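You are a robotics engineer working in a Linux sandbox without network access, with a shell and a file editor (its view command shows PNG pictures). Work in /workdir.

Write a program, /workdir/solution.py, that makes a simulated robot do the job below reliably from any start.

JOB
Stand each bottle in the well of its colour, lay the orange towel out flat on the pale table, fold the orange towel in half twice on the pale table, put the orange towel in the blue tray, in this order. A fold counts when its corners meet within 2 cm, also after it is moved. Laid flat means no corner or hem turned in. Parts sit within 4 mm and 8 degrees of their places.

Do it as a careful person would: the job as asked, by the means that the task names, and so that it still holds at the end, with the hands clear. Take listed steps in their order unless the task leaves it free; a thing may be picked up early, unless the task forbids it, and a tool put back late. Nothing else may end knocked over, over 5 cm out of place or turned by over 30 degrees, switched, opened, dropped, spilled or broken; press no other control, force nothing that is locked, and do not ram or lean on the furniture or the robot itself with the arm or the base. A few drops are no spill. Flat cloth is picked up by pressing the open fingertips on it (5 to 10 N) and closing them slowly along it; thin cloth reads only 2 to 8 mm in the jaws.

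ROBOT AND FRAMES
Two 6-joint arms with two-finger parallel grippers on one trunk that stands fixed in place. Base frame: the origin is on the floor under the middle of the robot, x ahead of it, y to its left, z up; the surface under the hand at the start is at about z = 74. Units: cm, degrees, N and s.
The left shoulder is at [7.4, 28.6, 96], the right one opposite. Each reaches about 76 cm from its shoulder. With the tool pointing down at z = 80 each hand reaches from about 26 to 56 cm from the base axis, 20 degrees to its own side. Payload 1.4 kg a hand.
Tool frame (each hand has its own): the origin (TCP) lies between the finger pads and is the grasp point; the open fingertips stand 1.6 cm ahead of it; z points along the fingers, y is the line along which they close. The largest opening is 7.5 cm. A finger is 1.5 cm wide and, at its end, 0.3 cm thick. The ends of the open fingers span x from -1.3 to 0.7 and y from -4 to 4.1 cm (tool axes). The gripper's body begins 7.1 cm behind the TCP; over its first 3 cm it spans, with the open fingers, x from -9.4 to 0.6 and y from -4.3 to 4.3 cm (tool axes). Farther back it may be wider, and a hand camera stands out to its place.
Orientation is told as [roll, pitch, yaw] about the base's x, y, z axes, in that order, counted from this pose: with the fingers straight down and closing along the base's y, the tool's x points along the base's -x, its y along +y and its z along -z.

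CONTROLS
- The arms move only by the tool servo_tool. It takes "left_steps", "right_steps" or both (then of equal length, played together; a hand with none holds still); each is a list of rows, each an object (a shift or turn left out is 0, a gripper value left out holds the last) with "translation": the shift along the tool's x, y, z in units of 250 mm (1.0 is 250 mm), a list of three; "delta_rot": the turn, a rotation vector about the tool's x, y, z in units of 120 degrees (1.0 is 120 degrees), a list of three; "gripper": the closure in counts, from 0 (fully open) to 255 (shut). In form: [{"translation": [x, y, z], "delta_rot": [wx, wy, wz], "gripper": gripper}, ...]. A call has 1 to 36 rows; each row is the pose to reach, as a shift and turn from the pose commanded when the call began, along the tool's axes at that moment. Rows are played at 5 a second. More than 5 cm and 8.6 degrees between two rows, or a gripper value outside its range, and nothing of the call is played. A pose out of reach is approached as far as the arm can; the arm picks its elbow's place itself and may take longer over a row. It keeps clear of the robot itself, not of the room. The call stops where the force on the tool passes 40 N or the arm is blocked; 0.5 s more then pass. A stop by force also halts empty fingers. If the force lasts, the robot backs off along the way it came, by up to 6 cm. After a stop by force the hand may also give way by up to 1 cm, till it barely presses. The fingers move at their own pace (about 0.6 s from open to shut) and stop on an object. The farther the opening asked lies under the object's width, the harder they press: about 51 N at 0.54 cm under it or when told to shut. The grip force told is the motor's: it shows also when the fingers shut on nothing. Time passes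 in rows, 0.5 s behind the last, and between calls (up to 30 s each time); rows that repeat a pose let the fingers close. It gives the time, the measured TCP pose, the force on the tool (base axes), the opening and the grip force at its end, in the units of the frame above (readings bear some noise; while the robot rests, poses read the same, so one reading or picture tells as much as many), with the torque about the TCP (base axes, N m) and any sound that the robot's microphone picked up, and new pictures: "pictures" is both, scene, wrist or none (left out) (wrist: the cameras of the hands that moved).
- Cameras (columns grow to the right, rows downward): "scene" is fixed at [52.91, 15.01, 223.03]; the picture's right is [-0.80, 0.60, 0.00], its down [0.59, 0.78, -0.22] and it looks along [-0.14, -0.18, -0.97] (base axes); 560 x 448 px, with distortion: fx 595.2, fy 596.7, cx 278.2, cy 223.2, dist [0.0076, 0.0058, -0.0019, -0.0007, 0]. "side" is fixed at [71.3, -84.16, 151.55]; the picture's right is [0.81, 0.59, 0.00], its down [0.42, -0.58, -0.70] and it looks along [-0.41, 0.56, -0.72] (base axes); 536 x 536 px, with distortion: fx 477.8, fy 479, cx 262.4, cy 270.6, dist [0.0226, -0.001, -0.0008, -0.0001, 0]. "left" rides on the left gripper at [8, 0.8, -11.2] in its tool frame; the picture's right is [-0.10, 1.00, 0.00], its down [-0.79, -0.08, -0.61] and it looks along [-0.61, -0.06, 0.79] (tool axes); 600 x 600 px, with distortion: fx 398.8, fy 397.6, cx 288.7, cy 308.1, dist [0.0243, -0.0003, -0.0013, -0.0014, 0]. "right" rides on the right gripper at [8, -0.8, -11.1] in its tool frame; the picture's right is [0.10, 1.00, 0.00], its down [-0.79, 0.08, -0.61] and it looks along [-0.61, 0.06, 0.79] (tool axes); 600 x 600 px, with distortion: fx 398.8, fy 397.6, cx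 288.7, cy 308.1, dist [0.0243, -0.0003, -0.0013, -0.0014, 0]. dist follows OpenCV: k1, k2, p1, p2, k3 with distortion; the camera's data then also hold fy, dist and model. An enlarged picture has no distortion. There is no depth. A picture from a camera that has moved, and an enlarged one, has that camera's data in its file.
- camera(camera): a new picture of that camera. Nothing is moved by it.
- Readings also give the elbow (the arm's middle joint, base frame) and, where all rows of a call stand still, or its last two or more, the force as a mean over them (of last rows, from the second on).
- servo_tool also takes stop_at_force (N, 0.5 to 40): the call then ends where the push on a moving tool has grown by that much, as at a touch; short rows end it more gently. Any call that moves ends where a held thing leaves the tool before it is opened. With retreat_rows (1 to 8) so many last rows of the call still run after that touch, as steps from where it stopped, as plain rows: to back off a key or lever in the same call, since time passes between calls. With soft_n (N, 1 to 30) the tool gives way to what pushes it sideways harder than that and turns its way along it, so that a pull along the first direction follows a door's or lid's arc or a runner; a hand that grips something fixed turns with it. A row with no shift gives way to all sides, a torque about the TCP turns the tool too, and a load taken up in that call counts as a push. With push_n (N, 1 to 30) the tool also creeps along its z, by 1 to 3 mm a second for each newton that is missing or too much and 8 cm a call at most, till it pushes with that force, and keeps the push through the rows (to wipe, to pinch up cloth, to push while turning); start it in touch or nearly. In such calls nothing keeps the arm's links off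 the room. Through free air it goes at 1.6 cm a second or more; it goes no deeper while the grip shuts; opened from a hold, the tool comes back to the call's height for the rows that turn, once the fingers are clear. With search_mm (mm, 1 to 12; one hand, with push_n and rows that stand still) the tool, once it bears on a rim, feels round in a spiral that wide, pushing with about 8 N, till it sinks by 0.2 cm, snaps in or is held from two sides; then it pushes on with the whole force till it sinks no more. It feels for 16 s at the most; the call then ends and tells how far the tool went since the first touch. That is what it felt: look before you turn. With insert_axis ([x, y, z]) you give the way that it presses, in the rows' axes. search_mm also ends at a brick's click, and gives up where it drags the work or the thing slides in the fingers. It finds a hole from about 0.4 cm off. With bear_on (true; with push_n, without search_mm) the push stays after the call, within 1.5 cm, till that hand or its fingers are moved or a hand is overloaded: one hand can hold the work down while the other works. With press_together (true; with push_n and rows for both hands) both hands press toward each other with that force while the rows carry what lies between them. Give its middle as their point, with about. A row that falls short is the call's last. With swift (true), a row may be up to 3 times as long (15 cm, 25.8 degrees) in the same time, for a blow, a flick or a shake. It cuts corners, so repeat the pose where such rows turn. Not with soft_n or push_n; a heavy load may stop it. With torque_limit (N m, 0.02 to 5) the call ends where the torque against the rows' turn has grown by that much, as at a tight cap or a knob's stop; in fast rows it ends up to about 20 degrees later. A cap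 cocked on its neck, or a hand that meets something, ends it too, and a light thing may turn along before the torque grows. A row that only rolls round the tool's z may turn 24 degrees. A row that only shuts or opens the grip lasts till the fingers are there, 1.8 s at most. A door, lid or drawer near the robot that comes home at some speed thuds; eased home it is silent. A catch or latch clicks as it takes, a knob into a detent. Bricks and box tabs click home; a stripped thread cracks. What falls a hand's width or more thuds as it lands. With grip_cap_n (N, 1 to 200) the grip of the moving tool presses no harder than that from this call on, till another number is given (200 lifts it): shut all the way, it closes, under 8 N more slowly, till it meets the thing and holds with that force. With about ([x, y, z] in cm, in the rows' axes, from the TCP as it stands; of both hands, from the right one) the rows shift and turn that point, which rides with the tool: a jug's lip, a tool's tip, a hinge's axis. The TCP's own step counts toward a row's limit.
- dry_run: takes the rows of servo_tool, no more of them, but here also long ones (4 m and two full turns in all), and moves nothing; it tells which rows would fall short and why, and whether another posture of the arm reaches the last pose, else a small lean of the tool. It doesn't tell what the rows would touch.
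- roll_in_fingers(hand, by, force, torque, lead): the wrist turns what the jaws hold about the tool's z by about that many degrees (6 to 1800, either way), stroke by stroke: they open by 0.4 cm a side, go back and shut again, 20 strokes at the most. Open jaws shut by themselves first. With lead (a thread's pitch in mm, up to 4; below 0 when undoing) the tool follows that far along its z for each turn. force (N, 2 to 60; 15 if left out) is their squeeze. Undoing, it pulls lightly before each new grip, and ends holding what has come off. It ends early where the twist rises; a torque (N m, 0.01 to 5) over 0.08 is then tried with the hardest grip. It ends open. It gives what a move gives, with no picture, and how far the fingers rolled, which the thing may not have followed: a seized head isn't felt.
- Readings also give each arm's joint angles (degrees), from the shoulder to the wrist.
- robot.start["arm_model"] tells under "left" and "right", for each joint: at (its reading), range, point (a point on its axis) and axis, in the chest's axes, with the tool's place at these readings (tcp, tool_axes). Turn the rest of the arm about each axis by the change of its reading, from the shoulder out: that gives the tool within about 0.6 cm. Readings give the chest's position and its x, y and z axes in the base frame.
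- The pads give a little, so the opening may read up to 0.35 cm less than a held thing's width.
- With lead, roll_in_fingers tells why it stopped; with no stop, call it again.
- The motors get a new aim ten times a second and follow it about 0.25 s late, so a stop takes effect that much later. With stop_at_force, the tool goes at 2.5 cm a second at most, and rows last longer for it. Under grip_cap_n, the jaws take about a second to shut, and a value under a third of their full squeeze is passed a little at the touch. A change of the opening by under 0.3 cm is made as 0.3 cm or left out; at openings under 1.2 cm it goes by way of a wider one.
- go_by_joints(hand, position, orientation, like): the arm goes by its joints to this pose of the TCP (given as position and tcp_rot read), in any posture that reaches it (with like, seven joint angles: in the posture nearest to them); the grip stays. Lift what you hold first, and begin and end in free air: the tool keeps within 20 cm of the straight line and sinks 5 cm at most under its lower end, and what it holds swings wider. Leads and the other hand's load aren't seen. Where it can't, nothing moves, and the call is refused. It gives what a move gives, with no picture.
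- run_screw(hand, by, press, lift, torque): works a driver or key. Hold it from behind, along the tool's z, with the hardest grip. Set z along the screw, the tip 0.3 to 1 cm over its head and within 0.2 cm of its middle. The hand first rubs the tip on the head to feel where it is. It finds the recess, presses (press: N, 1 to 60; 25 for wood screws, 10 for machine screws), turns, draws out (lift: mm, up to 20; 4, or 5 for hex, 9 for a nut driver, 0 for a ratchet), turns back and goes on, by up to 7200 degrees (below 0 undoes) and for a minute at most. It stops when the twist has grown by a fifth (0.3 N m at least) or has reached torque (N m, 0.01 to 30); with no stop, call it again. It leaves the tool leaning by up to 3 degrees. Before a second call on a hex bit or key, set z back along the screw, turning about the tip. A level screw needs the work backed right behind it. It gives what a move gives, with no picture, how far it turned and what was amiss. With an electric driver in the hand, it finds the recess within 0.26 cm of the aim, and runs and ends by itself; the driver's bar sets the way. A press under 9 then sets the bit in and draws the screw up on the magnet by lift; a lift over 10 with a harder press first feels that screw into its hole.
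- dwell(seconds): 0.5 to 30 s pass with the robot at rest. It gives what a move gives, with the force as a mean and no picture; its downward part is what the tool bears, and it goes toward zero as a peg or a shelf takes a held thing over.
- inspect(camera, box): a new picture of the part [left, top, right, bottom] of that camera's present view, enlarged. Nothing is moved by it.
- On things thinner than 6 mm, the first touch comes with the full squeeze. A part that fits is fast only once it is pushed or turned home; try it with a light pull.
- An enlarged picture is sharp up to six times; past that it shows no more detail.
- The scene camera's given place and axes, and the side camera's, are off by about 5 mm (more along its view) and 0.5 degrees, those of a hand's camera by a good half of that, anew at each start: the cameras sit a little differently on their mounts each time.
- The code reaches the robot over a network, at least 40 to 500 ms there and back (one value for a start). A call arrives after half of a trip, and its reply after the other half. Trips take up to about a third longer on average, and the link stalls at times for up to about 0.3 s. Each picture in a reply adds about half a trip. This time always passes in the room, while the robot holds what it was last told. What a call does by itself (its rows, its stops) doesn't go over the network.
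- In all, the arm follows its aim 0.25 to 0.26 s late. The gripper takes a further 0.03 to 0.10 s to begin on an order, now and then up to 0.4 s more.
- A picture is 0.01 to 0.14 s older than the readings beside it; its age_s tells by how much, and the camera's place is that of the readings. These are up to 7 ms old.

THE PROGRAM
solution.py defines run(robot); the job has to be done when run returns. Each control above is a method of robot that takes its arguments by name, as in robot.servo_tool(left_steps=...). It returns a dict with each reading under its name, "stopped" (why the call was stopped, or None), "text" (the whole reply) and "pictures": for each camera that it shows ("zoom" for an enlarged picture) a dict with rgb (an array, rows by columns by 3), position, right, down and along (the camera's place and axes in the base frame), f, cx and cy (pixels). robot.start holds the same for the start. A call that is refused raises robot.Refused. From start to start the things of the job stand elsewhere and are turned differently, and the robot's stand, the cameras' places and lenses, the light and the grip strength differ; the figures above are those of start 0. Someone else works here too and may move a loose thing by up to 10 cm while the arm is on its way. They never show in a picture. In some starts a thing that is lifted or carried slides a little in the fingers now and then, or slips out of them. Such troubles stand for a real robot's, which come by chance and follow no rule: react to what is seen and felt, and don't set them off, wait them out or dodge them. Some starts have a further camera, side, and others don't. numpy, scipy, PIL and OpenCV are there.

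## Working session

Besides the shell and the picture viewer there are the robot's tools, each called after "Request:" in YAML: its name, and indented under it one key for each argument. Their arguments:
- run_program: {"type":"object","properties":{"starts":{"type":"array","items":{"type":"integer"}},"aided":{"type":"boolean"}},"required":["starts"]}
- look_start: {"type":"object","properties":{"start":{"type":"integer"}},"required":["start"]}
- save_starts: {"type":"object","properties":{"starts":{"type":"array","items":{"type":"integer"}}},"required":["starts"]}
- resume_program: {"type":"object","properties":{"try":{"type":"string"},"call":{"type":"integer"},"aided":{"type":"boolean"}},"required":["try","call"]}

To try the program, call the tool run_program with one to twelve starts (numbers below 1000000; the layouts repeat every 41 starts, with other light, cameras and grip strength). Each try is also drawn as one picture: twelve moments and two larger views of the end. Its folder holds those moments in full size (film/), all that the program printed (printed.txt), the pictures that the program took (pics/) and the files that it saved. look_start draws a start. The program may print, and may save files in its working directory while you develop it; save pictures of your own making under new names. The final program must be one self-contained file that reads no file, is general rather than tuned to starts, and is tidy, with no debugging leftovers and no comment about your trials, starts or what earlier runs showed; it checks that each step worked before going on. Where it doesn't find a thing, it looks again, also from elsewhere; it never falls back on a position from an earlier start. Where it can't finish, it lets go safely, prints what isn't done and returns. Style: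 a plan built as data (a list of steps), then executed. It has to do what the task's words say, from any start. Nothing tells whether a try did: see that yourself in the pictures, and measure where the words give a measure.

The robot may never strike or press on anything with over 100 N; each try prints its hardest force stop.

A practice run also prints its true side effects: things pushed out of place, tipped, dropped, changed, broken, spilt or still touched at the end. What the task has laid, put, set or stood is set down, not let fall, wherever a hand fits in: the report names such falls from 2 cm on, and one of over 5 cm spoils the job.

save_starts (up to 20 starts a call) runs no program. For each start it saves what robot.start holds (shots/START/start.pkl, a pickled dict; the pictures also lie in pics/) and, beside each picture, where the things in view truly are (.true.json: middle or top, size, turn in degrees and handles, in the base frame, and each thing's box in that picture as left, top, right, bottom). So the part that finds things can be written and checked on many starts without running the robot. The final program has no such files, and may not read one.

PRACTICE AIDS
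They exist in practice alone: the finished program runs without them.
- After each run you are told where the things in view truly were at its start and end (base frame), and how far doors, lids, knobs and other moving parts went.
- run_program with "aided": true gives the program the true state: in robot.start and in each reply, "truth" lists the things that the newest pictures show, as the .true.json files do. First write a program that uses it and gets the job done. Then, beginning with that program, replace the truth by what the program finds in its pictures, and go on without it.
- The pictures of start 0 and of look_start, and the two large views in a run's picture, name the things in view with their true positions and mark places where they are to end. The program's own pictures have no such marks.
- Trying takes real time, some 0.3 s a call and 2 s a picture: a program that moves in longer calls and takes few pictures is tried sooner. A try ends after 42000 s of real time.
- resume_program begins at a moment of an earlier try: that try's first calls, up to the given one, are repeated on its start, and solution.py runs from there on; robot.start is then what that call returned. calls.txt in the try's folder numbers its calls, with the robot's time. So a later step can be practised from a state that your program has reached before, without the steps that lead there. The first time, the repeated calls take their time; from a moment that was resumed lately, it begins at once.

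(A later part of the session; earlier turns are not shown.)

```bash
cd /workdir && sed -n 272,435p src/p8_towel.py
```

```text
        raise Trouble("the hanging towel's end is out of reach")
    return [chosen(pose, cost.argmin()) for pose in poses]


def find_lowest(rig, room, hand):
    """The lowest point of the hanging towel, as a hand's camera sees it from two sides at its level."""
    top, obstacles = rig.arms[opposite(hand)].tip, room.obstacles()
    lowest, sights, barred = top - 49 * UP, [], []

    def tried_already(yaw):
        return sum((np.maximum(45 - abs(wrapped(yaw - bearing(way))), 0) / 12) ** 2
                   for way in barred + [ray for _, ray in sights[-1:]])

    for _ in range(6):
        pose, = level_poses(rig, hand, lowest, obstacles, [(15, -4)], 72, 0, tried_already)
        try:
            approach(rig, {hand: pose}, obstacles + [hanging_room(rig, opposite(hand))],
                     opening=FULL_OPENING, rest=1)
        except Trouble:
            dbg("BARRED", sys.exc_info()[1])  #dbg
            barred.append(pose.R[:, 2])
            continue
        sight = sight_lowest(rig.hand_view(hand))
        if not sight:
            lowest = top + 0.75 * (lowest - top)
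        elif abs(sight[1][2]) > 0.22:
            lowest = lowest + 0.7 * (crossing([sight], lowest)[0] - lowest)
        else:
            sights = sights[-1:] + [sight]
            lowest, miss = crossing(sights, lowest)
            dbg("lowest", lowest - top, miss, sight[1]); dbg("     ", *_true_towel())  #dbg
            if sights[0][1] @ sight[1] < 0.95 and miss < 1.3 and norm((lowest - top)[:2]) < 16:
                return lowest
        lowest = top + np.clip(lowest - top, [-10, -10, -55], [10, 10, -22])
    raise Trouble("the hanging towel's end cannot be made out")


def catch_lowest(rig, room, hand):
    """Take the lowest point of the hanging towel, which is always a corner.

    The hand comes from its own side, so that the towel does not wind round its arm later, and
    with its camera up, so that its slanting fingers reach no cloth higher up.
    """
    top, obstacles = rig.arms[opposite(hand)].tip, room.obstacles()
    for attempt in range(3):
        goal = find_lowest(rig, room, hand) + (1.9 + 0.7 * attempt) * UP
        start, *way = level_poses(rig, hand, goal, obstacles, CATCHING, 80, 180,
                                  lambda yaw: heading(yaw) @ (goal - top) / 4 + 3 * (HANDS[hand] * yaw > -45))
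        approach(rig, {hand: start}, obstacles + [hanging_room(rig, opposite(hand))])
        rig.go(hand, *way, speed=14)
        if PICS: rig.hand_view(hand)  #dbg
        rig.set_jaws([hand], 0.0)
        for _ in range(3):
            rig.call("dwell", seconds=0.8)
            if rig.arms[hand].opening < 1:
                break
        if PICS: rig.hand_view(hand); dbg("caught", hand_span(rig), rig.arms[hand].opening, *_true_towel())  #dbg
        if hand in holding(rig):
            return
        rig.go(hand, start, opening=FULL_OPENING)
    raise Trouble(f"the {hand} hand missed the hanging towel's end")


def tip_over(rig, room, lane, yaws, high):
    """Turn the towel that hangs from the high hand end over end, with the other hand at its foot."""
    length = 0.92 * hand_span(rig)
    span = max(0.54 * length, 19)
    top, drop = HANG_HEIGHT - 5, np.sqrt(max(length ** 2 - span ** 2, 0))
    first, last = (station(yaws, shifted(lane, HANDS[hand] * (6 - span / 2) * lane.R[:, 1]), 15,
                           paired(hand, top, top - drop), span, paired(hand, -140, -60), 60,
                           paired(hand, 70, 30)) for hand in (high, opposite(high)))
    level = station(yaws, lane, 13, top - drop / 2, max(length, span), -90, 60, 30)
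    if PICS: carry(rig, [first, level], room.obstacles(), speed=18); dbg_side(rig, 32)  #dbg
    if PICS: return carry(rig, [last], room.obstacles(), speed=18)  #dbg
    carry(rig, [first, level, last], room.obstacles(), speed=18)


# Speed, rest and places (ahead, height) that lay a hanging towel away from the robot. Its free end
# has to touch down slowly and at a flat angle, or the hem gets tucked under.
LAYING_AWAY = [(12, 4, [(1.5, 45.5)]), (6, 0, [(3, 44.5), (18, 37.5)]), (15, 0, [(26, 28), (33, 17), (37, 5)])]


def take_next_tip(rig, room, lane, hands, spot):
    """Let the first of these hands go, and pinch up the tip of the towel that lies near a spot."""
    let_go(rig, {hands[0]: lane.R[:, 0]}, room.obstacles())
    clear_view(rig, spot + circle(12), room.obstacles(), hands)
    room.towel = room.top = find_towel(rig.look_around(spot, 26), partial(behind_arms, rig))
    dbg_side(rig)  #dbg
    tips = [tip for tip in tips_near(room.towel, spot, 2.5) if norm(tip - spot) < 15]
    return take_tip(rig, room, lane, hands, tips[:2])


def trail_corner(rig, room, lane, hand):
    """Trail a caught corner out and pinch it from the table, so that the towel hangs open from it."""
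    hang(rig, room, lane, hand, CAUGHT)
    carry(rig, [station({hand: CAUGHT}, lane, ahead, height, 12, -150, 60, lean) for ahead, height, lean
                in ((9, 42, 45), (8, 19, 40), (19, 12, 35), (30, 3, 25))], room.obstacles(), speed=17)
    spot = at_height(rig.arms[hand].tip, TABLE_Z) + 2 * lane.R[:, 0]
    return take_next_tip(rig, room, lane, [hand, opposite(hand)], spot)


def exchange_corner(rig, room, lane, yaws, hand):
    """Lay a hand's end of the diagonal away, and take the corner beside the other end; gives its yaw."""
    pair = partial(paired, hand)
    for speed, rest, places in LAYING_AWAY:
        carry(rig, [station(yaws, lane, pair(ahead, 9), pair(height + 1, 9), 24, pair(-130, -50), 60, pair(45, 0))
                    for ahead, height in places], room.obstacles(), speed=speed, rest=rest)
    return take_next_tip(rig, room, lane, [hand], placed(lane, [8, 12 * HANDS[hand], 0]))[1]


def stretch(rig, room, lane, yaws):
    """Lift the towel and draw it taut between the hands; gives the span for that."""
    over, slack = partial(station, yaws, lane, 12), max(0.85 * hand_span(rig), 17)
    carry(rig, [over(24, slack, -SPLAY, 60), over(42, slack, -10, 60)], room.obstacles())
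    carry(rig, [over(42, 52, -35, 60)], room.obstacles(), stop_at_force=7)
    dbg("span", slack, hand_span(rig) - 0.7)  #dbg
    dbg_side(rig, 32)  #dbg
    return hand_span(rig) - 0.7


def take_short_edge(rig, room, lane):
    """Go from corner to corner of the crumpled towel, up to a short edge; gives the yaws and span.

    The hand that came second leads the next time, since its side of the towel hangs out best.
    """
    spot = placed(lane, [5, 12 * HANDS[room.lead], 0])
    tips, folded = tips_near(room.towel, spot, 9) + list(room.towel.points[::30]), room.layers > 1
    if folded:
        tips = tips_near(room.top, placed(fit_sheet(room.towel).pose, [11, 14, 0]), 9) + list(room.top.points[::30])
    high, yaw = take_tip(rig, room, lane, [room.lead, opposite(room.lead)], tips)
    for _ in range(5):
        low = room.lead = opposite(high)
        dbg_cap()  #dbg
        yaws = {high: yaw, low: CAUGHT}
        hang(rig, room, lane, high, yaw)
        catch_lowest(rig, room, low)
        length = hand_span(rig)
        dbg("LENGTH", length)  #dbg
        tip_over(rig, room, lane, yaws, high)
        if length < ROUGH_DIAGONAL:
            room.layers = 2 if folded and length < HALF_DIAGONAL else 1
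            high, yaw = trail_corner(rig, room, lane, low)
            continue
        yaws[low] = exchange_corner(rig, room, lane, yaws, low)
        span = stretch(rig, room, lane, yaws)
        if 20.5 < span < 31.5:
            return yaws, span
        if length < TRUE_DIAGONAL:
            high, yaw = low, yaws[low]
    raise Trouble("no short edge of the towel came to hand")


def shake_out(rig, room, lane, yaws, span):
    """Lay the hanging towel away from the robot, so that its free end lies open."""
    for speed, rest, places in LAYING_AWAY:
        carry(rig, [station(yaws, lane, *place, span, 0, 60) for place in places], room.obstacles(),
              speed=speed, rest=rest)
    let_go(rig, dict.fromkeys(yaws, -lane.R[:, 0]), room.obstacles())


def hand_span(rig):
    return norm(rig.arms["left"].tip - rig.arms["right"].tip)
```

```bash
cd /workdir && cat src/p7_cloth.py src/p9_job.py
```

```text
# ---------------------------------------------------------------- handling cloth

EMPTY_JAWS = 0.03
SPLAY = 36.0
TILTS = combinations(*[range(-105, 106, 15)] * 3).T
TILTS = TILTS[norm(TILTS) <= 106]
PLATE_BERTH = OWN_BODY[0]._replace(rounding=1.5)

# One finger pins the cloth at the anchor. The other starts outside it, lower by the tilt, and
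# sweeps along the bearing inward. Without drift, both sweep toward each other.
Pinch = namedtuple("Pinch", "anchor inward opening tilt drift", defaults=[1])


def best_pair(poses, costs):
    """The least cost for one or both hands, and the pose or row of poses that each takes for it."""
    if len(poses) == 1:
        (hand, total), = costs.items()
        return total.min(), {hand: chosen(poses[hand], total.argmin())}
    few = {hand: np.argsort(costs[hand])[:90] for hand in HANDS}
    (left, radii), (right, _) = (arm_balls(hand, chosen(poses[hand], few[hand]), HAND_ROOM)
                                 for hand in HANDS)
    gap = norm(left[:, None, ..., :7, None, :] - right[..., None, :7, :]) - radii[:7, None] - radii[:7]
    total = (costs["left"][few["left"], None] + costs["right"][few["right"]]
             + tightness(gap.reshape(*gap.shape[:2], -1).min(-1)))
    picks = np.unravel_index(total.argmin(), total.shape)
    return total.min(), {hand: chosen(poses[hand], few[hand][k]) for hand, k in zip(HANDS, picks)}


def to_inner_finger(pinch, R):
    return R[..., 1] * np.sign(R[..., 1] @ heading(pinch.inward))[..., None]


def closed_to(pinch, pose, width):
    """The pose at which jaws that have closed to this width keep to the anchor and to the table."""
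    drift = pinch.drift * (pinch.opening - width) / 2
    return shifted(pose, drift * to_inner_finger(pinch, pose.R) * [1, 1, -1])


def plan_pinches(rig, pinches, obstacles, freedom, then=None, yaws=(90, -90), leans=range(-30, 43, 6),
                 play=20):
    """The cost and the hands' poses for their pinches.

    freedom tells how far the jaws may turn. then gives each hand a motion that is to follow, and
    play how far they may turn during that.
    """
    off, flip, lean = combinations(freedom * np.arange(-2, 3) / 1.5, yaws, leans)
    poses, costs, obstacles = {}, {}, obstacles + [PLATE_BERTH]
    for hand, pinch in pinches.items():
        R = (attitude(pinch.inward + flip + off, 0, -np.sign(flip) * pinch.tilt)
             @ turn_by(np.outer(lean, [0, -1, 0])))
        tips = pinch.anchor - pinch.opening / 2 * to_inner_finger(pinch, R)
        # A leaning finger stands on one corner of its end.
        tips += 0.5 * R[..., 0] * np.clip(3 * R[:, 2:, 0], -1, 1)
        poses[hand] = low = tip_pose(tips, R)
        other = rig.arms[opposite(hand)].aim if len(pinches) == 1 else None
        costs[hand] = (off / freedom) ** 2 + (lean / 25) ** 2 + sum(
            awkwardness(rig, hand, pose, obstacles, opening, other) / 2.5 for pose, opening in (
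                (aloft(low), pinch.opening), (shifted(low, 7 * UP), pinch.opening),
                (low, pinch.opening), (closed_to(pinch, low, 1.0), 1.0)))
        if then:
            later = awkwardness(rig, hand, joined(then[hand], low), obstacles)
            change = np.hypot(np.subtract.outer(off + flip, off + flip), np.subtract.outer(lean, lean))
            costs[hand] += np.minimum((later + (change / play) ** 2).min(1), 30)
    return best_pair(poses, costs)


def hover(rig, poses, obstacles, opening):
    """Bring open hands a little over their poses, from above."""
    approach(rig, {hand: aloft(pose) for hand, pose in poses.items()}, obstacles, opening=opening)
    rig.travel({hand: [shifted(pose, z * UP) for z in (7, 5)] for hand, pose in poses.items()})


def gather(rig, hand, pinch, pose):
    """Press open fingertips on the cloth, and close them along it."""
    widths = np.r_[[pinch.opening] * 4, np.arange(pinch.opening, 1.2, -0.5), 0]
    # Rows in which a hand stands still would each wait for the fingers.
    way = {hand: [shifted(closed_to(pinch, pose, width), 0.12 * (1 - k % 2) * pose.R[:, 0])
                  for k, width in enumerate(widths)]}
    pressing = {"push_n": 6, "insert_axis": (-UP @ pose.R).tolist()}
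    stopped = rig.move(way, opening=widths, **pressing)
    if stopped and rig.arms[hand].opening > pinch.opening - 1:
        stopped = rig.move(way, opening=widths, loaded=True)
    if stopped:
        rig.set_jaws([hand], 0.0, **pressing)


def pinch_cloth(rig, pinches, poses, obstacles, thickness=EMPTY_JAWS):
    """Pinch up cloth of at least this thickness; gives where each hand's inner finger came down on it."""
    rig.travel({hand: [shifted(pose, z * UP) for z in (2.8, 1.6, 0.9, 0.4, 0)] for hand, pose in poses.items()},
               loaded=True)
    pinned = {hand: pinches[hand].anchor + rig.arms[hand].pose.p - pose.p for hand, pose in poses.items()}
    for hand, pose in poses.items():
        gather(rig, hand, pinches[hand], pose)
    dbg("dragged", [rig.arms[h].tip - pinned[h] for h in poses], [rig.arms[h].opening for h in poses])  #dbg
    if min(rig.arms[hand].opening for hand in poses) < thickness:
        let_go(rig, {hand: -heading(pinches[hand].inward) for hand in poses}, obstacles)
        raise Trouble("a pinch missed the cloth, or a layer of it")
    rig.travel({hand: [Pose(rig.arms[hand].pose.p + 3.5 * UP, pose.R)]
                for hand, pose in poses.items()}, speed=8)
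    check_hold(rig, poses)
    return pinned


def holding(rig):
    return [hand for hand, arm in rig.arms.items() if EMPTY_JAWS < arm.opening < 3]


def check_hold(rig, hands):
    for hand in hands:
        if hand not in holding(rig):
            raise Trouble(f"the {hand} hand holds no cloth")


def pursue(rig, ways, **options):
    """Lead hands through their waypoints, going on where a pose between two of them falls short."""
    hand = next(iter(ways))
    for _ in range(4):
        path = stacked([rig.arms[hand].aim] + ways[hand]).p
        stopped = rig.move(ways, **options)
        if stopped != OUT_OF_REACH:
            break
        away = norm(path - rig.arms[hand].pose.p)
        passed = np.argmin(away[:-1] + away[1:] - norm(np.diff(path, axis=0)))
        ways = {name: way[passed:] for name, way in ways.items()}
    return stopped


def carry(rig, stations, obstacles, pitching=0.5, **options):
    """Lead held cloth through stations.

    A station is ({hand: the fingertip's place with the tool's axes}, how far these may turn).
    pitching is what a turn about the line between the hands costs, as against other turns.
    """
    poses = {hand: arm.aim for hand, arm in rig.arms.items()}
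    ways, obstacles = {hand: [] for hand in stations[0][0]}, obstacles + [PLATE_BERTH]
    for tips, freedom in stations:
        between = unit(tips["left"].p - tips["right"].p) if len(tips) > 1 else np.zeros(3)
        tilts = TILTS @ turn("z", -bearing(between))
        turned = (norm(tilts) ** 2 + (pitching - 1) * (tilts @ between) ** 2) / freedom ** 2
        choices, costs = {}, {}
        for hand, tip in tips.items():
            choices[hand] = tip_pose(tip.p, turn_by(tilts) @ tip.R)
            motion = norm(inverse(hand, choices[hand]) - inverse(hand, poses[hand]))
            other = None if len(tips) > 1 else poses[opposite(hand)]
            costs[hand] = (turned + (motion / 120) ** 2
                           + awkwardness(rig, hand, choices[hand], obstacles, other=other))
        cost, best = best_pair(choices, costs)
        dbg("  carry", [(h[0], tips[h].p, turn_vector(best[h].R @ tips[h].R.T).round()) for h in tips], cost)  #dbg
        if np.isinf(cost):
            raise Trouble("the cloth cannot be carried there")
        poses.update(best)
        for hand in tips:
            ways[hand].append(best[hand])
    stopped = pursue(rig, ways, loaded=len(ways) > 1, **options)
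    if stopped and (stopped == OUT_OF_REACH or "stop_at_force" not in options):
        raise Trouble(stopped)
    check_hold(rig, ways)


def station(yaws, line, ahead, height, span, splay, freedom, lean=0.0):
    """Hands over a line on the table; splay turns their jaws toward the corners' diagonals.

    ahead, height, splay and lean are for both hands alike, or pairs for the left and the right one.
    """
    rows = np.transpose(np.broadcast_arrays(ahead, [span / 2, -span / 2], height, splay, lean))
    return {hand: Pose(placed(line, row[:3]),
                       line.R @ turn("y", -row[4]) @ attitude(yaws[hand] + HANDS[hand] * row[3]))
            for hand, row in zip(HANDS, rows) if hand in yaws}, freedom


def paired(hand, own, other):
    """A hand's own value and the other hand's, as a pair for the left and the right one."""
    return (own, other) if hand == "left" else (other, own)


def yaw_to_cloth(pinch, pose):
    return 90 * np.sign(wrapped(yaw_of(pose.R) - pinch.inward))


def let_go(rig, outward, obstacles, dabs=()):
    """Open the jaws with the inner fingers at rest, and leave each the way that its hem points.

    On their way these fingers dab the hem down, at the given distances.
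    """
    aims, widths = {hand: rig.arms[hand].aim for hand in outward}, np.arange(1.5, 5.6)

    def leg(hand, width, along, rise):
        aim = aims[hand]
        drift = aim.R[:, 1] * np.sign(aim.R[:, 1] @ outward[hand])
        pose = shifted(aim, drift * (width - 0.5) / 2 + along * outward[hand] + rise * UP)
        lowest = placed(pose, FINGERTIP)[2] - abs(drift[2]) * width / 2
        return shifted(pose, max(TABLE_Z + 0.9 - lowest, 0) * UP)

    def room_along(hand, way):
        return min(clearance(hand, stacked(way), obstacles + [PLATE_BERTH], widths[-1]).min(), 0.3)

    rig.move({hand: [leg(hand, w, 0, 0) for w in widths] for hand in aims}, opening=widths, loaded=True)
    # A hem that is to be dabbed at its very end is first left free to spring open.
    path = [(0, 2.2), (dabs[0] - 1, 1)] if dabs and dabs[0] > 1 else []
    path += [(at + 0.2 * k, rise) for at in dabs for k, rise in enumerate((0.2, -1.1, -1.1, 0.3))]
    path += [(dabs[-1] + 1, 2), (dabs[-1] + 1.2, 4)] if dabs else [(0.6, 0.3), (1, 2), (1.5, 4)]
    rig.move({hand: max(([leg(hand, widths[-1], share * along, rise) for along, rise in path]
                         for share in (1, 0.5, 0)), key=partial(room_along, hand)) for hand in aims},
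             speed=8, loaded=True)
    raise_hands(rig, obstacles, outward)


# ---------------------------------------------------------------- the job

# act makes one attempt and looks at its outcome, and done judges that outcome. After a mishap,
# recover puts down what the hands hold and looks afresh. needs is the step whose outcome this one
# builds on, and after are steps that go before it but that it can do without.
Step = namedtuple("Step", "name act done recover attempts needs after", defaults=[None, ()])


def recover_bottles(rig, room):
    if not holds_bottle(rig, room):
        room.held = None
        rig.set_jaws(HANDS, 3.9, grip_cap_n=200)
    survey_bench(rig, room)
    if room.held:
        park_bottle(rig, room)


def recover_towel(rig, room):
    """Lay down whatever cloth the hands still hold, and look at it afresh."""
    tips = {hand: rig.arms[hand].tip for hand in holding(rig)}
    top = max((tip[2] for tip in tips.values()), default=TABLE_Z)
    tips = {hand: tip for hand, tip in tips.items() if tip[2] > top - 12}
    with contextlib.suppress(Trouble):
        for hand in set(HANDS) - set(tips):
            rig.set_jaws([hand], 5.0, rest=2)
            raise_hands(rig, room.obstacles(), [hand])
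            if top > TABLE_Z + 24:
                make_way(rig, hand, room.obstacles())
        if tips:
            way = placed(plan_lane(room.obstacles())[1], [30, 0, 0]) - np.mean(list(tips.values()), 0)
            way *= top > TABLE_Z + 24
            carry(rig, [({hand: Pose(at_height(tip + along * way, tip[2] + down * (TABLE_Z + 3.5 - tip[2])),
                                     rig.arms[hand].aim.R) for hand, tip in tips.items()}, 40)
                        for along, down in ((0.7, 0.3), (1, 1))], room.obstacles(but=["tray"]), speed=12)
    rig.set_jaws(HANDS, 5.0)
    survey_towel(rig, room)


def empty_hands(rig, room):
    (recover_bottles if room.held else recover_towel)(rig, room)


def hands_are_clear(rig, room):
    return not room.held and all(arm.opening > 3 and arm.tip[2] > TRAVEL_Z - 3 for arm in rig.arms.values())


def build_plan(rig):
    """The steps of the job, in their order."""
    ready = Step("calibrate the arms and the cameras", calibrate, lambda room: room.calibrated,
                 lambda rig, room: raise_hands(rig, []), 3)
    bench = Step("find the bottles' holder", survey_bench, lambda room: room.holder,
                 recover_bottles, 3, ready)
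    bottles = Step("stand each bottle in its well", seat_next_bottle, all_seated,
                   recover_bottles, 30, bench)
    found = Step("find the towel and the tray", survey_towel, lambda room: room.towel and room.tray,
                 recover_towel, 3, bench)
    roomy = Step("make room for the towel", make_room, has_room, recover_towel, 8)
    flat = Step("lay the towel out flat", flatten_towel, lies_flat, recover_towel, 30,
                found, [bottles, roomy])
    halved = Step("fold the towel in half", partial(fold_towel, FIRST_FOLD), is_halved,
                  recover_towel, 16, flat, [bottles])
    quartered = Step("fold the towel in half again", partial(fold_towel, SECOND_FOLD), is_quartered,
                     recover_towel, 12, halved)
    fetched = Step("bring the tray up to the towel", fetch_tray, partial(tray_is_near, rig),
                   recover_towel, 16, quartered)
    stowed = Step("put the towel in the tray", put_in_tray, is_stowed, recover_towel, 12,
                  fetched, [bottles])
    tidy = Step("put the tray back", lambda rig, room: move_tray(rig, room, room.tray_home),
                lambda room: not room.tray_home or tray_is_at(room, room.tray_home, 2.5), recover_towel, 6)
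    clear = Step("leave the hands empty and clear", empty_hands, partial(hands_are_clear, rig), empty_hands, 2)
    kept = Step("leave the towel in the tray with its corners within 2 cm", None,
                lambda room: is_stowed(room) and room.gap <= FOLD_TOLERANCE, None, 0)
    return [ready, bench, bottles, found, flat, halved, quartered, stowed, tidy, clear, kept]


def attempt(rig, room, name, action):
    """Run an action; gives what went wrong, if anything did."""
    try:
        action(rig, room)
    except Exception as trouble:
        print(f"{name}: {trouble}")
        dbg("TROUBLE", trouble, "" if isinstance(trouble, Trouble) else traceback.format_exc())  #dbg
        return str(trouble)
    return None


def carry_out(rig, room, step):
    """Attempt a step until it is done, making good the steps that go before it if need be."""
    while not step.done(room):
        if room.tries[step.name] >= step.attempts or step.needs and not carry_out(rig, room, step.needs):
            return False
        for earlier in step.after:
            carry_out(rig, room, earlier)
        room.tries[step.name] += 1
        dbg("STEP", step.name, room.tries[step.name]); dbg_cap(60 if "flat" in step.name else 200)  #dbg
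        mishap, declined, rig.declined = attempt(rig, room, step.name, step.act), rig.declined, 0
        for _ in range(3):
            if not mishap or not attempt(rig, room, step.name, step.recover):
                break
        rig.declined = declined + 1 if mishap == OUT_OF_REACH else 0
    return True


def run(robot):
    rig, room, undone = Rig(robot), Room(), []
    for step in build_plan(rig):
        if step.needs in undone or not carry_out(rig, room, step):
            undone.append(step)
    print("Not done: " + "; ".join(step.name for step in undone) if undone else "The job is done.")
```

```bash
cd /workdir && cat src/p1_base.py
```

```text
"""Stand five bottles in their wells, then flatten, fold and put away a towel.

All lengths are in cm and all angles in degrees, in the robot's base frame.
The arms are first calibrated against the scene camera, using the grain of the table.
run() then builds the plan as a list of steps and carries it out, checking each step.
"""
import contextlib
import itertools
from collections import Counter, namedtuple
from functools import partial
from operator import itemgetter

import cv2
import numpy as np
from scipy.ndimage import gaussian_filter1d, minimum_filter1d
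from scipy.optimize import least_squares, linear_sum_assignment
from scipy.spatial.transform import Rotation

TABLE_Z = 74.0
UP = np.array([0.0, 0.0, 1.0])
HANDS = {"left": 1, "right": -1}
FINGERS_DOWN = np.diag([-1.0, 1.0, -1.0])
FULL_OPENING = 7.5
FINGERTIP = np.array([-0.1, 0.0, 1.6])
WRIST = np.array([-4.4, 0.0, -16.63])
UPPER_ARM, FOREARM, FOREARM_BEND, WRIST_LINK = 26.4, 25.224, 13.76, 7.4
JOINT_RANGE = np.array([[-140, 140], [-88, 118], [20, 175], [-88, 88], [-88, 88], [-118, 118]])
# The wrist follows only while it is bent by no more than this beyond the elbow.
WRIST_OVER_ELBOW = 39.0
TRAVEL_Z = 88.0

Pose = namedtuple("Pose", "p R")


class Trouble(Exception):
    """An attempt did not go as planned."""


# ---------------------------------------------------------------- geometry

def turn(axes, degrees):
    return Rotation.from_euler(axes, degrees, degrees=True).as_matrix()


def turn_by(vector):
    turns = Rotation.from_rotvec(np.reshape(vector, (-1, 3)), degrees=True)
    return turns.as_matrix().reshape(*np.shape(vector), 3)


def turn_vector(matrix):
    return Rotation.from_matrix(matrix).as_rotvec(degrees=True)


def norm(v):
    return np.linalg.norm(v, axis=-1)


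def unit(v):
    return np.asarray(v, float) / np.maximum(norm(v), 1e-9)[..., None]


def heading(degrees):
    a = np.radians(degrees)
    return np.stack([np.cos(a), np.sin(a), 0 * a], -1)


def bearing(v):
    return np.degrees(np.arctan2(v[..., 1], v[..., 0]))


def wrapped(degrees):
    return (degrees + 180) % 360 - 180


def at_height(p, z):
    p = np.asarray(p, float)
    return np.stack([p[..., 0], p[..., 1], 0 * p[..., 0] + z], -1)


def attitude(yaw, lean=0.0, side=0.0):
    """Axes of a tool turned by yaw, whose fingers lean toward yaw and to the left of that."""
    yaw, lean, side = np.broadcast_arrays(yaw, lean, side)
    return (turn_by(yaw[..., None] * UP) @ turn_by(np.stack([side, -lean, 0 * yaw], -1))
            @ FINGERS_DOWN)


def yaw_of(R):
    M = R @ FINGERS_DOWN
    return np.degrees(np.arctan2(M[..., 1, 0] - M[..., 0, 1], M[..., 0, 0] + M[..., 1, 1]))


def combinations(*values):
    return np.array(list(itertools.product(*values)), float).T


def tip_pose(tip, R):
    return Pose(np.asarray(tip, float) - R @ FINGERTIP, R)


def frame(origin, facing):
    return Pose(np.asarray(origin, float), turn("z", facing))


def shifted(pose, by):
    return Pose(pose.p + by, pose.R)


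def placed(pose, points):
    return pose.p + np.asarray(points, float) @ pose.R.T


def chosen(poses, index):
    return Pose(poses.p[index], poses.R[index])


def stacked(poses):
    return Pose(*map(np.array, zip(*poses)))


def local(pose, points):
    return (points - pose.p) @ pose.R


def circle(radius, z=0.0, count=24):
    return radius * heading(np.arange(count) * 360 / count) + z * UP


def rectangle(length, width):
    return np.array([[1, 1, 0], [-1, 1, 0], [-1, -1, 0], [1, -1, 0]]) * [length / 2, width / 2, 0]


# ---------------------------------------------------------------- arm model

def shoulder(hand):
    return np.array([6.0, 30.0 * HANDS[hand], 96.0])


def skeleton(hand, q):
    """The elbow, the forearm's end, the wrist's motor and the tool's pose at joint angles q."""
    pitch = q[..., 1] + q[..., 2] + q[..., 3] - 180
    out = heading(q[..., 0])

    def link(length, degrees):
        a = np.radians(degrees)[..., None]
        return length * (np.sin(a) * out + np.cos(a) * UP)

    elbow = shoulder(hand) + 2 * out + link(UPPER_ARM, q[..., 1])
    end = elbow + link(FOREARM, q[..., 1] + q[..., 2] - FOREARM_BEND)
    wrist = end - link(WRIST_LINK, pitch)
    R = (turn_by(q[..., :1] * UP) @ turn_by(np.multiply.outer(pitch, [0, 1, 0]))
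         @ turn_by(q[..., 4:5] * [1, 0, 0]) @ turn_by(q[..., 5:] * UP) @ FINGERS_DOWN)
    return elbow, end, wrist + link(6.3, pitch + 90), Pose(wrist - R @ WRIST, R)


def forward(hand, q):
    return skeleton(hand, np.asarray(q, float))[3]


def inverse(hand, pose):
    """Joint angles for a pose; one that is too far away gives a straight elbow."""
    w = pose.p + pose.R @ WRIST - shoulder(hand)
    swing = bearing(w)
    M = turn_by(-swing[..., None] * UP) @ pose.R @ FINGERS_DOWN
    pitch = np.arctan2(M[..., 0, 2], M[..., 2, 2])
    tilt = -np.arcsin(np.clip(M[..., 1, 2], -1, 1))
    roll = np.arctan2(M[..., 1, 0], M[..., 1, 1])
    r = norm(w[..., :2]) + WRIST_LINK * np.sin(pitch) - 2
    z = w[..., 2] + WRIST_LINK * np.cos(pitch)
    cosine = (r * r + z * z - UPPER_ARM ** 2 - FOREARM ** 2) / (2 * UPPER_ARM * FOREARM)
    bend = np.arccos(np.clip(cosine, -1, 1))
    lift = np.arctan2(r, z) - np.arctan2(FOREARM * np.sin(bend), UPPER_ARM + FOREARM * np.cos(bend))
    bend = bend + np.radians(FOREARM_BEND)
    return np.degrees(np.stack(
        [np.radians(swing), lift, bend, np.pi + pitch - lift - bend, tilt, roll], -1))


def joint_slack(q):
    """Degrees left before the first joint comes to its end; below 0 is out of reach."""
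    return np.minimum(np.minimum(q - JOINT_RANGE[:, 0], JOINT_RANGE[:, 1] - q).min(-1),
                      WRIST_OVER_ELBOW + q[..., 2] - q[..., 3])


def joint_errors(q, errors):
    """True minus read joint angles: six zero offsets, and the sag of four joints."""
    lift, fore, pitch, tilt = np.radians(
        [q[..., 1], q[..., 1] + q[..., 2] - FOREARM_BEND, q[..., 1:4].sum(-1) - 180, q[..., 4]])
    lever = np.sin(fore) - 0.35 * np.sin(pitch)
    load = np.stack([0 * lift, (np.sin(lift) + lever) / 2, lever, -np.sin(pitch),
                     -np.sin(tilt) * np.cos(pitch), 0 * lift], -1)
    return errors[:6] + load * np.r_[0, errors[6:10], 0]


# Six joint offsets, four sags, and the shift and turn of the hand camera on its mount.
USUAL_ERRORS = np.r_[np.zeros(6), 0, 0.45, 0.55, 0.13, np.zeros(6)]
ERROR_SPREAD = np.r_[1.2, 0.7, 0.9, 2, 2, 2, [0.25] * 4, [0.22] * 3, [0.25] * 3]


class Arm:
    """One arm: converts between true poses and those that its motors read and are told."""

    def __init__(self, hand, reading):
        self.hand = hand
        self.errors = USUAL_ERRORS
        self.take(reading)
        self.told = self.read
        view = View.of(reading["pictures"][hand])
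        self.mount = Pose(local(self.read, view.pose.p), self.read.R.T @ view.pose.R)
        self.camera = View(view.rgb, view.K, self.mount)

    def take(self, reading):
        self.read = Pose(np.array(reading[self.hand + "_position"], float),
                         turn("xyz", reading[self.hand + "_tcp_rot"]) @ FINGERS_DOWN)
        self.opening = reading[self.hand + "_grip_width"]
        self.force = np.array(reading[self.hand + "_force"], float)

    def truly(self, pose, errors=None):
        q = inverse(self.hand, pose)
        return forward(self.hand, q + joint_errors(q, self.errors if errors is None else errors))

    def joints_for(self, pose):
        q = inverse(self.hand, pose)
        return q - joint_errors(q, self.errors)

    def slack(self, pose):
        return joint_slack(self.joints_for(pose))

    def command(self, pose):
        """The pose to tell the motors so that the tool truly comes to this one, or nearest."""
        q = self.joints_for(pose)
        bend = max(0, JOINT_RANGE[2, 0] - q[2], (q[3] - q[2] - WRIST_OVER_ELBOW) / 1.5)
        q[1:4] += [-bend / 2, bend, -bend / 2]
        return forward(self.hand, np.clip(q, *(JOINT_RANGE + [0.3, -0.3]).T))

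    def camera_pose(self, read, errors):
        tool = self.truly(read, errors)
        return Pose(tool.p + tool.R @ (self.mount.p + errors[10:13]),
                    tool.R @ turn_by(errors[13:16]) @ self.mount.R)

    @property
    def pose(self):
        return self.truly(self.read)

    @property
    def aim(self):
        return self.truly(self.told)

    @property
    def tip(self):
        return placed(self.pose, FINGERTIP)

    def between(self, a, b, fractions):
        """Poses on the way from a to b: straight where the joints allow it."""
        t = np.asarray(fractions)[:, None]
        line = a.p + t * (b.p - a.p)
        straight = Pose(line, a.R @ turn_by(t * turn_vector(a.R.T @ b.R)))
        qa, qb = inverse(self.hand, a), inverse(self.hand, b)
        swung = forward(self.hand, qa + t * (qb - qa))
        least = min(0.2, joint_slack(qa), joint_slack(qb)) - 0.1
        for way in (straight, Pose(line, swung.R)):
            if joint_slack(inverse(self.hand, way)).min() >= least:
                return way
        return swung


# ---------------------------------------------------------------- pictures

class Grid:
    """A level raster: its rows run along x and its columns along y."""

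    def __init__(self, low, high, step):
        self.low, self.step = np.array(low[:2], float), step
        self.shape = tuple(np.ceil((np.array(high[:2]) - self.low) / step).astype(int))

    @classmethod
    def around(cls, centre, radius, step):
        return cls(np.asarray(centre) - radius, np.asarray(centre) + radius, step)

    def point(self, cells, z=TABLE_Z):
        return at_height(self.low + self.step * np.asarray(cells, float), z)

    def points(self, z=TABLE_Z):
        return self.point(np.moveaxis(np.indices(self.shape), 0, -1), z)

    def corners(self, z=TABLE_Z):
        return self.point(np.array([[0, 0], [0, 1], [1, 1], [1, 0]]) * self.shape, z)

    def pixel(self, points):
        return ((np.asarray(points)[..., :2] - self.low) / self.step)[..., ::-1]


class View:
    """A picture freed of distortion, with the pose of its camera."""

    def __init__(self, rgb, K, pose):
        self.rgb, self.K, self.pose = rgb, K, pose
        self.balance = np.ones(3)

    @classmethod
    def of(cls, picture):
        K = np.array([[picture["f"], 0, picture["cx"]],
                      [0, picture.get("fy", picture["f"]), picture["cy"]], [0, 0, 1]], float)
        rgb = np.ascontiguousarray(picture["rgb"], np.uint8)
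        if picture.get("dist") is not None:
            rgb = cv2.undistort(rgb, K, np.array(picture["dist"], float))
        axes = np.array([picture[k] for k in ("right", "down", "along")], float).T
        return cls(rgb, K, Pose(np.array(picture["position"], float), axes))

    def pixel(self, points):
        seen = local(self.pose, np.asarray(points, float)) @ self.K.T
        return seen[..., :2] / np.maximum(seen[..., 2:], 1e-3)

    def ray(self, pixels):
        return at_height(pixels, 1) @ np.linalg.inv(self.K).T @ self.pose.R.T

    def point(self, pixels, z):
        ray = self.ray(pixels)
        return self.pose.p + ray * (z - self.pose.p[2]) / np.minimum(ray[..., 2:], -1e-3)

    def table_points(self):
        return self.point(np.indices(self.rgb.shape[1::-1]).T, TABLE_Z)

    def shows(self, points, border=0):
        px = self.pixel(points)
        return np.all((px >= border) & (px < np.array(self.rgb.shape[1::-1]) - 1 - border), -1)

    def from_above(self, image, grid, z=TABLE_Z):
        """The image, as it falls on a grid at height z."""
        H = self.K @ self.pose.R.T @ np.c_[[0, grid.step, 0], [grid.step, 0, 0],
                                           grid.point([0, 0], z) - self.pose.p]
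        flat = cv2.warpPerspective(image, H, grid.shape[::-1],
                                   flags=cv2.INTER_LINEAR | cv2.WARP_INVERSE_MAP)
        rows, columns = np.ogrid[:grid.shape[0], :grid.shape[1]]
        flat[H[2, 0] * columns + H[2, 1] * rows + H[2, 2] < 1] = 0
        return flat


def sample(image, pixels):
    pixels = np.asarray(pixels, np.float32)
    flat = pixels.reshape(-1, pixels.shape[-2] if pixels.ndim > 1 else 1, 2)
    values = cv2.remap(np.asarray(image, np.float32), flat, None, cv2.INTER_LINEAR)
    return values.reshape(pixels.shape[:-1] + image.shape[2:])


def blurred(image, sigma):
    return cv2.GaussianBlur(np.asarray(image, np.float32), (0, 0), sigma)


def morph(mask, operation, radius):
    disc = cv2.getStructuringElement(cv2.MORPH_ELLIPSE, (2 * radius + 1,) * 2)
    return cv2.morphologyEx(mask.astype(np.uint8), operation, disc) > 0


def hull_mask(shape, pixels):
    mask = np.zeros(shape[:2], np.uint8)
    corners = np.round(np.clip(pixels, -9000, 9000)).astype(np.int32).reshape(-1, 2)
    return cv2.fillConvexPoly(mask, cv2.convexHull(corners), 1) > 0


def patches(mask, least=1):
    """The connected parts of a mask with at least so many pixels, the largest first."""
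    count, labels, stats, _ = cv2.connectedComponentsWithStats(mask.astype(np.uint8))
    areas = stats[:, cv2.CC_STAT_AREA]
    return [labels == k for k in 1 + np.argsort(-areas[1:count])[:12] if areas[k] >= least]


# ---------------------------------------------------------------- the robot

OUT_OF_REACH = "out of reach"


class Rig:
    """The robot's controls in terms of true poses and calibrated views."""

    def __init__(self, robot):
        self.robot = robot
        self.arms = {hand: Arm(hand, robot.start) for hand in HANDS}
        self.scene = View.of(robot.start["pictures"]["scene"])
        self.balance = {camera: np.ones(3) for camera in ("scene", *HANDS)}
        # How often in a row the robot has declined a pose that the arm model allows.
        self.declined = 0

    def call(self, control, **arguments):
        try:
            reply = getattr(self.robot, control)(**arguments)
        except self.robot.Refused as refusal:
            raise Trouble(f"{control} was refused: {refusal}") from None
        for arm in self.arms.values():
            if arm.hand + "_position" in reply:
                arm.take(reply)
        return reply

    def look(self, points):
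        """An enlarged scene picture that takes in these points."""
        px = self.scene.pixel(points)
        size = np.array(self.scene.rgb.shape[1::-1])
        span = size * np.clip((np.ptp(px, axis=0) / size).max(), 1 / 6, 1)
        corner = np.clip((px.min(0) + px.max(0) - span) / 2, 0, size - span)
        if span[0] > 0.9 * size[0]:
            picture = self.call("camera", camera="scene")["pictures"]["scene"]
        else:
            box = [int(v) for v in (*corner, *(corner + span))]
            picture = self.call("inspect", camera="scene", box=box)["pictures"]["zoom"]
        view = View.of(picture)
        view.pose, view.balance = self.scene.pose, self.balance["scene"]
        dbg_view(self, view, "scene")  #dbg
        return view

    def look_around(self, centre, radius):
        return self.look(centre + circle(radius))

    def hand_view(self, hand):
        view = View.of(self.call("camera", camera=hand)["pictures"][hand])
        arm = self.arms[hand]
        view.pose, view.balance = arm.camera_pose(arm.read, arm.errors), self.balance[hand]
        dbg_view(self, view, hand)  #dbg
        return view

    def commands(self, ways, speed):
        """For each hand, the poses to tell it row by row so that it passes its waypoints."""
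        rows = {hand: [] for hand in ways}
        now = {hand: self.arms[hand].told for hand in ways}

        def told(hand, goal, count):
            arm = self.arms[hand]
            return arm.between(now[hand], arm.command(goal), np.linspace(0, 1, count + 1))

        def excess(leg):
            angles = norm(turn_vector(leg.R[:-1].transpose(0, 2, 1) @ leg.R[1:]))
            return max(norm(np.diff(leg.p, axis=0)).max() / min(speed / 5, 4.8), angles.max() / 8.3)

        for goals in zip(*ways.values()):
            count = 12
            for attempt in range(6):
                legs = [told(hand, goal, count) for hand, goal in zip(ways, goals)]
                worst = max(map(excess, legs))
                if attempt and worst <= 1:
                    break
                count = max(1, int(np.ceil(count * worst)))
            for hand, leg in zip(ways, legs):
                rows[hand] += [Pose(p, R) for p, R in zip(leg.p[1:], leg.R[1:])]
                now[hand] = rows[hand][-1]
        return rows

    def steps(self, hand, poses, openings=None):
        origin = self.arms[hand].told
        steps = [{"translation": (local(origin, pose.p) / 25).tolist(),
                  "delta_rot": (turn_vector(origin.R.T @ pose.R) / 120).tolist()} for pose in poses]
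        for step, opening in zip(steps, [] if openings is None else openings):
            step["gripper"] = int(round(255 * np.clip(1 - opening / FULL_OPENING, 0, 1)))
        return steps

    def move(self, ways, speed=23.0, opening=None, rest=0, loaded=False, **options):
        """Lead hands through their waypoints together; gives the reason if that was cut short.

        opening is one width for all rows, or a list of widths for the first rows.
        loaded tells that the hands press or pull, and so may rest away from their aim.
        """
        rows = self.commands(ways, speed)
        count = max(len(next(iter(rows.values()))), np.size(opening)) + rest
        rows = {hand: poses + poses[-1:] * (count - len(poses)) for hand, poses in rows.items()}
        if opening is not None:
            opening = np.pad(np.atleast_1d(opening), (0, count), "edge")
        for first in range(0, count, 36):
            part = slice(first, first + 36)
            widths = None if opening is None else opening[part]
            steps = {hand + "_steps": self.steps(hand, rows[hand][part], widths) for hand in rows}
            reply = self.call("servo_tool", **steps, **options)
            stopped = OUT_OF_REACH if OUT_OF_REACH in reply["text"] else reply["stopped"]
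            for hand in rows:
                arm, goal = self.arms[hand], rows[hand][part][-1]
                if norm(arm.read.p - goal.p) > 1.5 and not (stopped or loaded or options):
                    self.call("dwell", seconds=0.8)
                dbg_move(self, hand, goal, reply, options)  #dbg
                missed = (norm(arm.read.p - goal.p) > 0.45
                          or norm(turn_vector(goal.R.T @ arm.read.R)) > 1.5)
                unturned = norm(turn_vector(goal.R.T @ arm.told.R)) < 1
                if stopped or "push_n" in options or missed and not loaded:
                    arm.told = Pose(arm.read.p, goal.R if options and unturned else arm.read.R)
                else:
                    arm.told = goal
            if stopped:
                return stopped
        return None

    def travel(self, ways, **options):
        """A move that has to run to its end."""
        stopped = self.move(ways, **options)
        if stopped:
            raise Trouble(stopped)

    def go(self, hand, *poses, **options):
        self.travel({hand: poses}, **options)

    def settle(self, hand, goal, tolerance):
        """Make up for what friction and sag leave between a hand and its goal, short of a touch."""
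        arm = self.arms[hand]
        for _ in range(4):
            miss, twist = goal.p - arm.pose.p, turn_vector(goal.R @ arm.pose.R.T)
            there = norm(miss * [1, 1, 0.5]) < tolerance and norm(twist) < 12 * tolerance
            if there or miss[2] < -0.25 and arm.force[2] > 5:
                break
            self.go(hand, Pose(arm.aim.p + 0.8 * miss, turn_by(0.6 * twist) @ arm.aim.R))

    def set_jaws(self, hands, opening, **options):
        return self.move({hand: [self.arms[hand].aim] for hand in hands}, opening=opening,
                         **options)

    def allows(self, hand, poses):
        """Whether the robot's own check finds these poses in reach, one after the other."""
        arm = self.arms[hand]
        steps = self.steps(hand, [arm.command(pose) for pose in poses])
        try:
            text = self.call("dry_run", **{hand + "_steps": steps})["text"]
        except Trouble:
            return False
        dbg("dry run", poses[-1].p, text)  #dbg
        return "fall short" not in text
```

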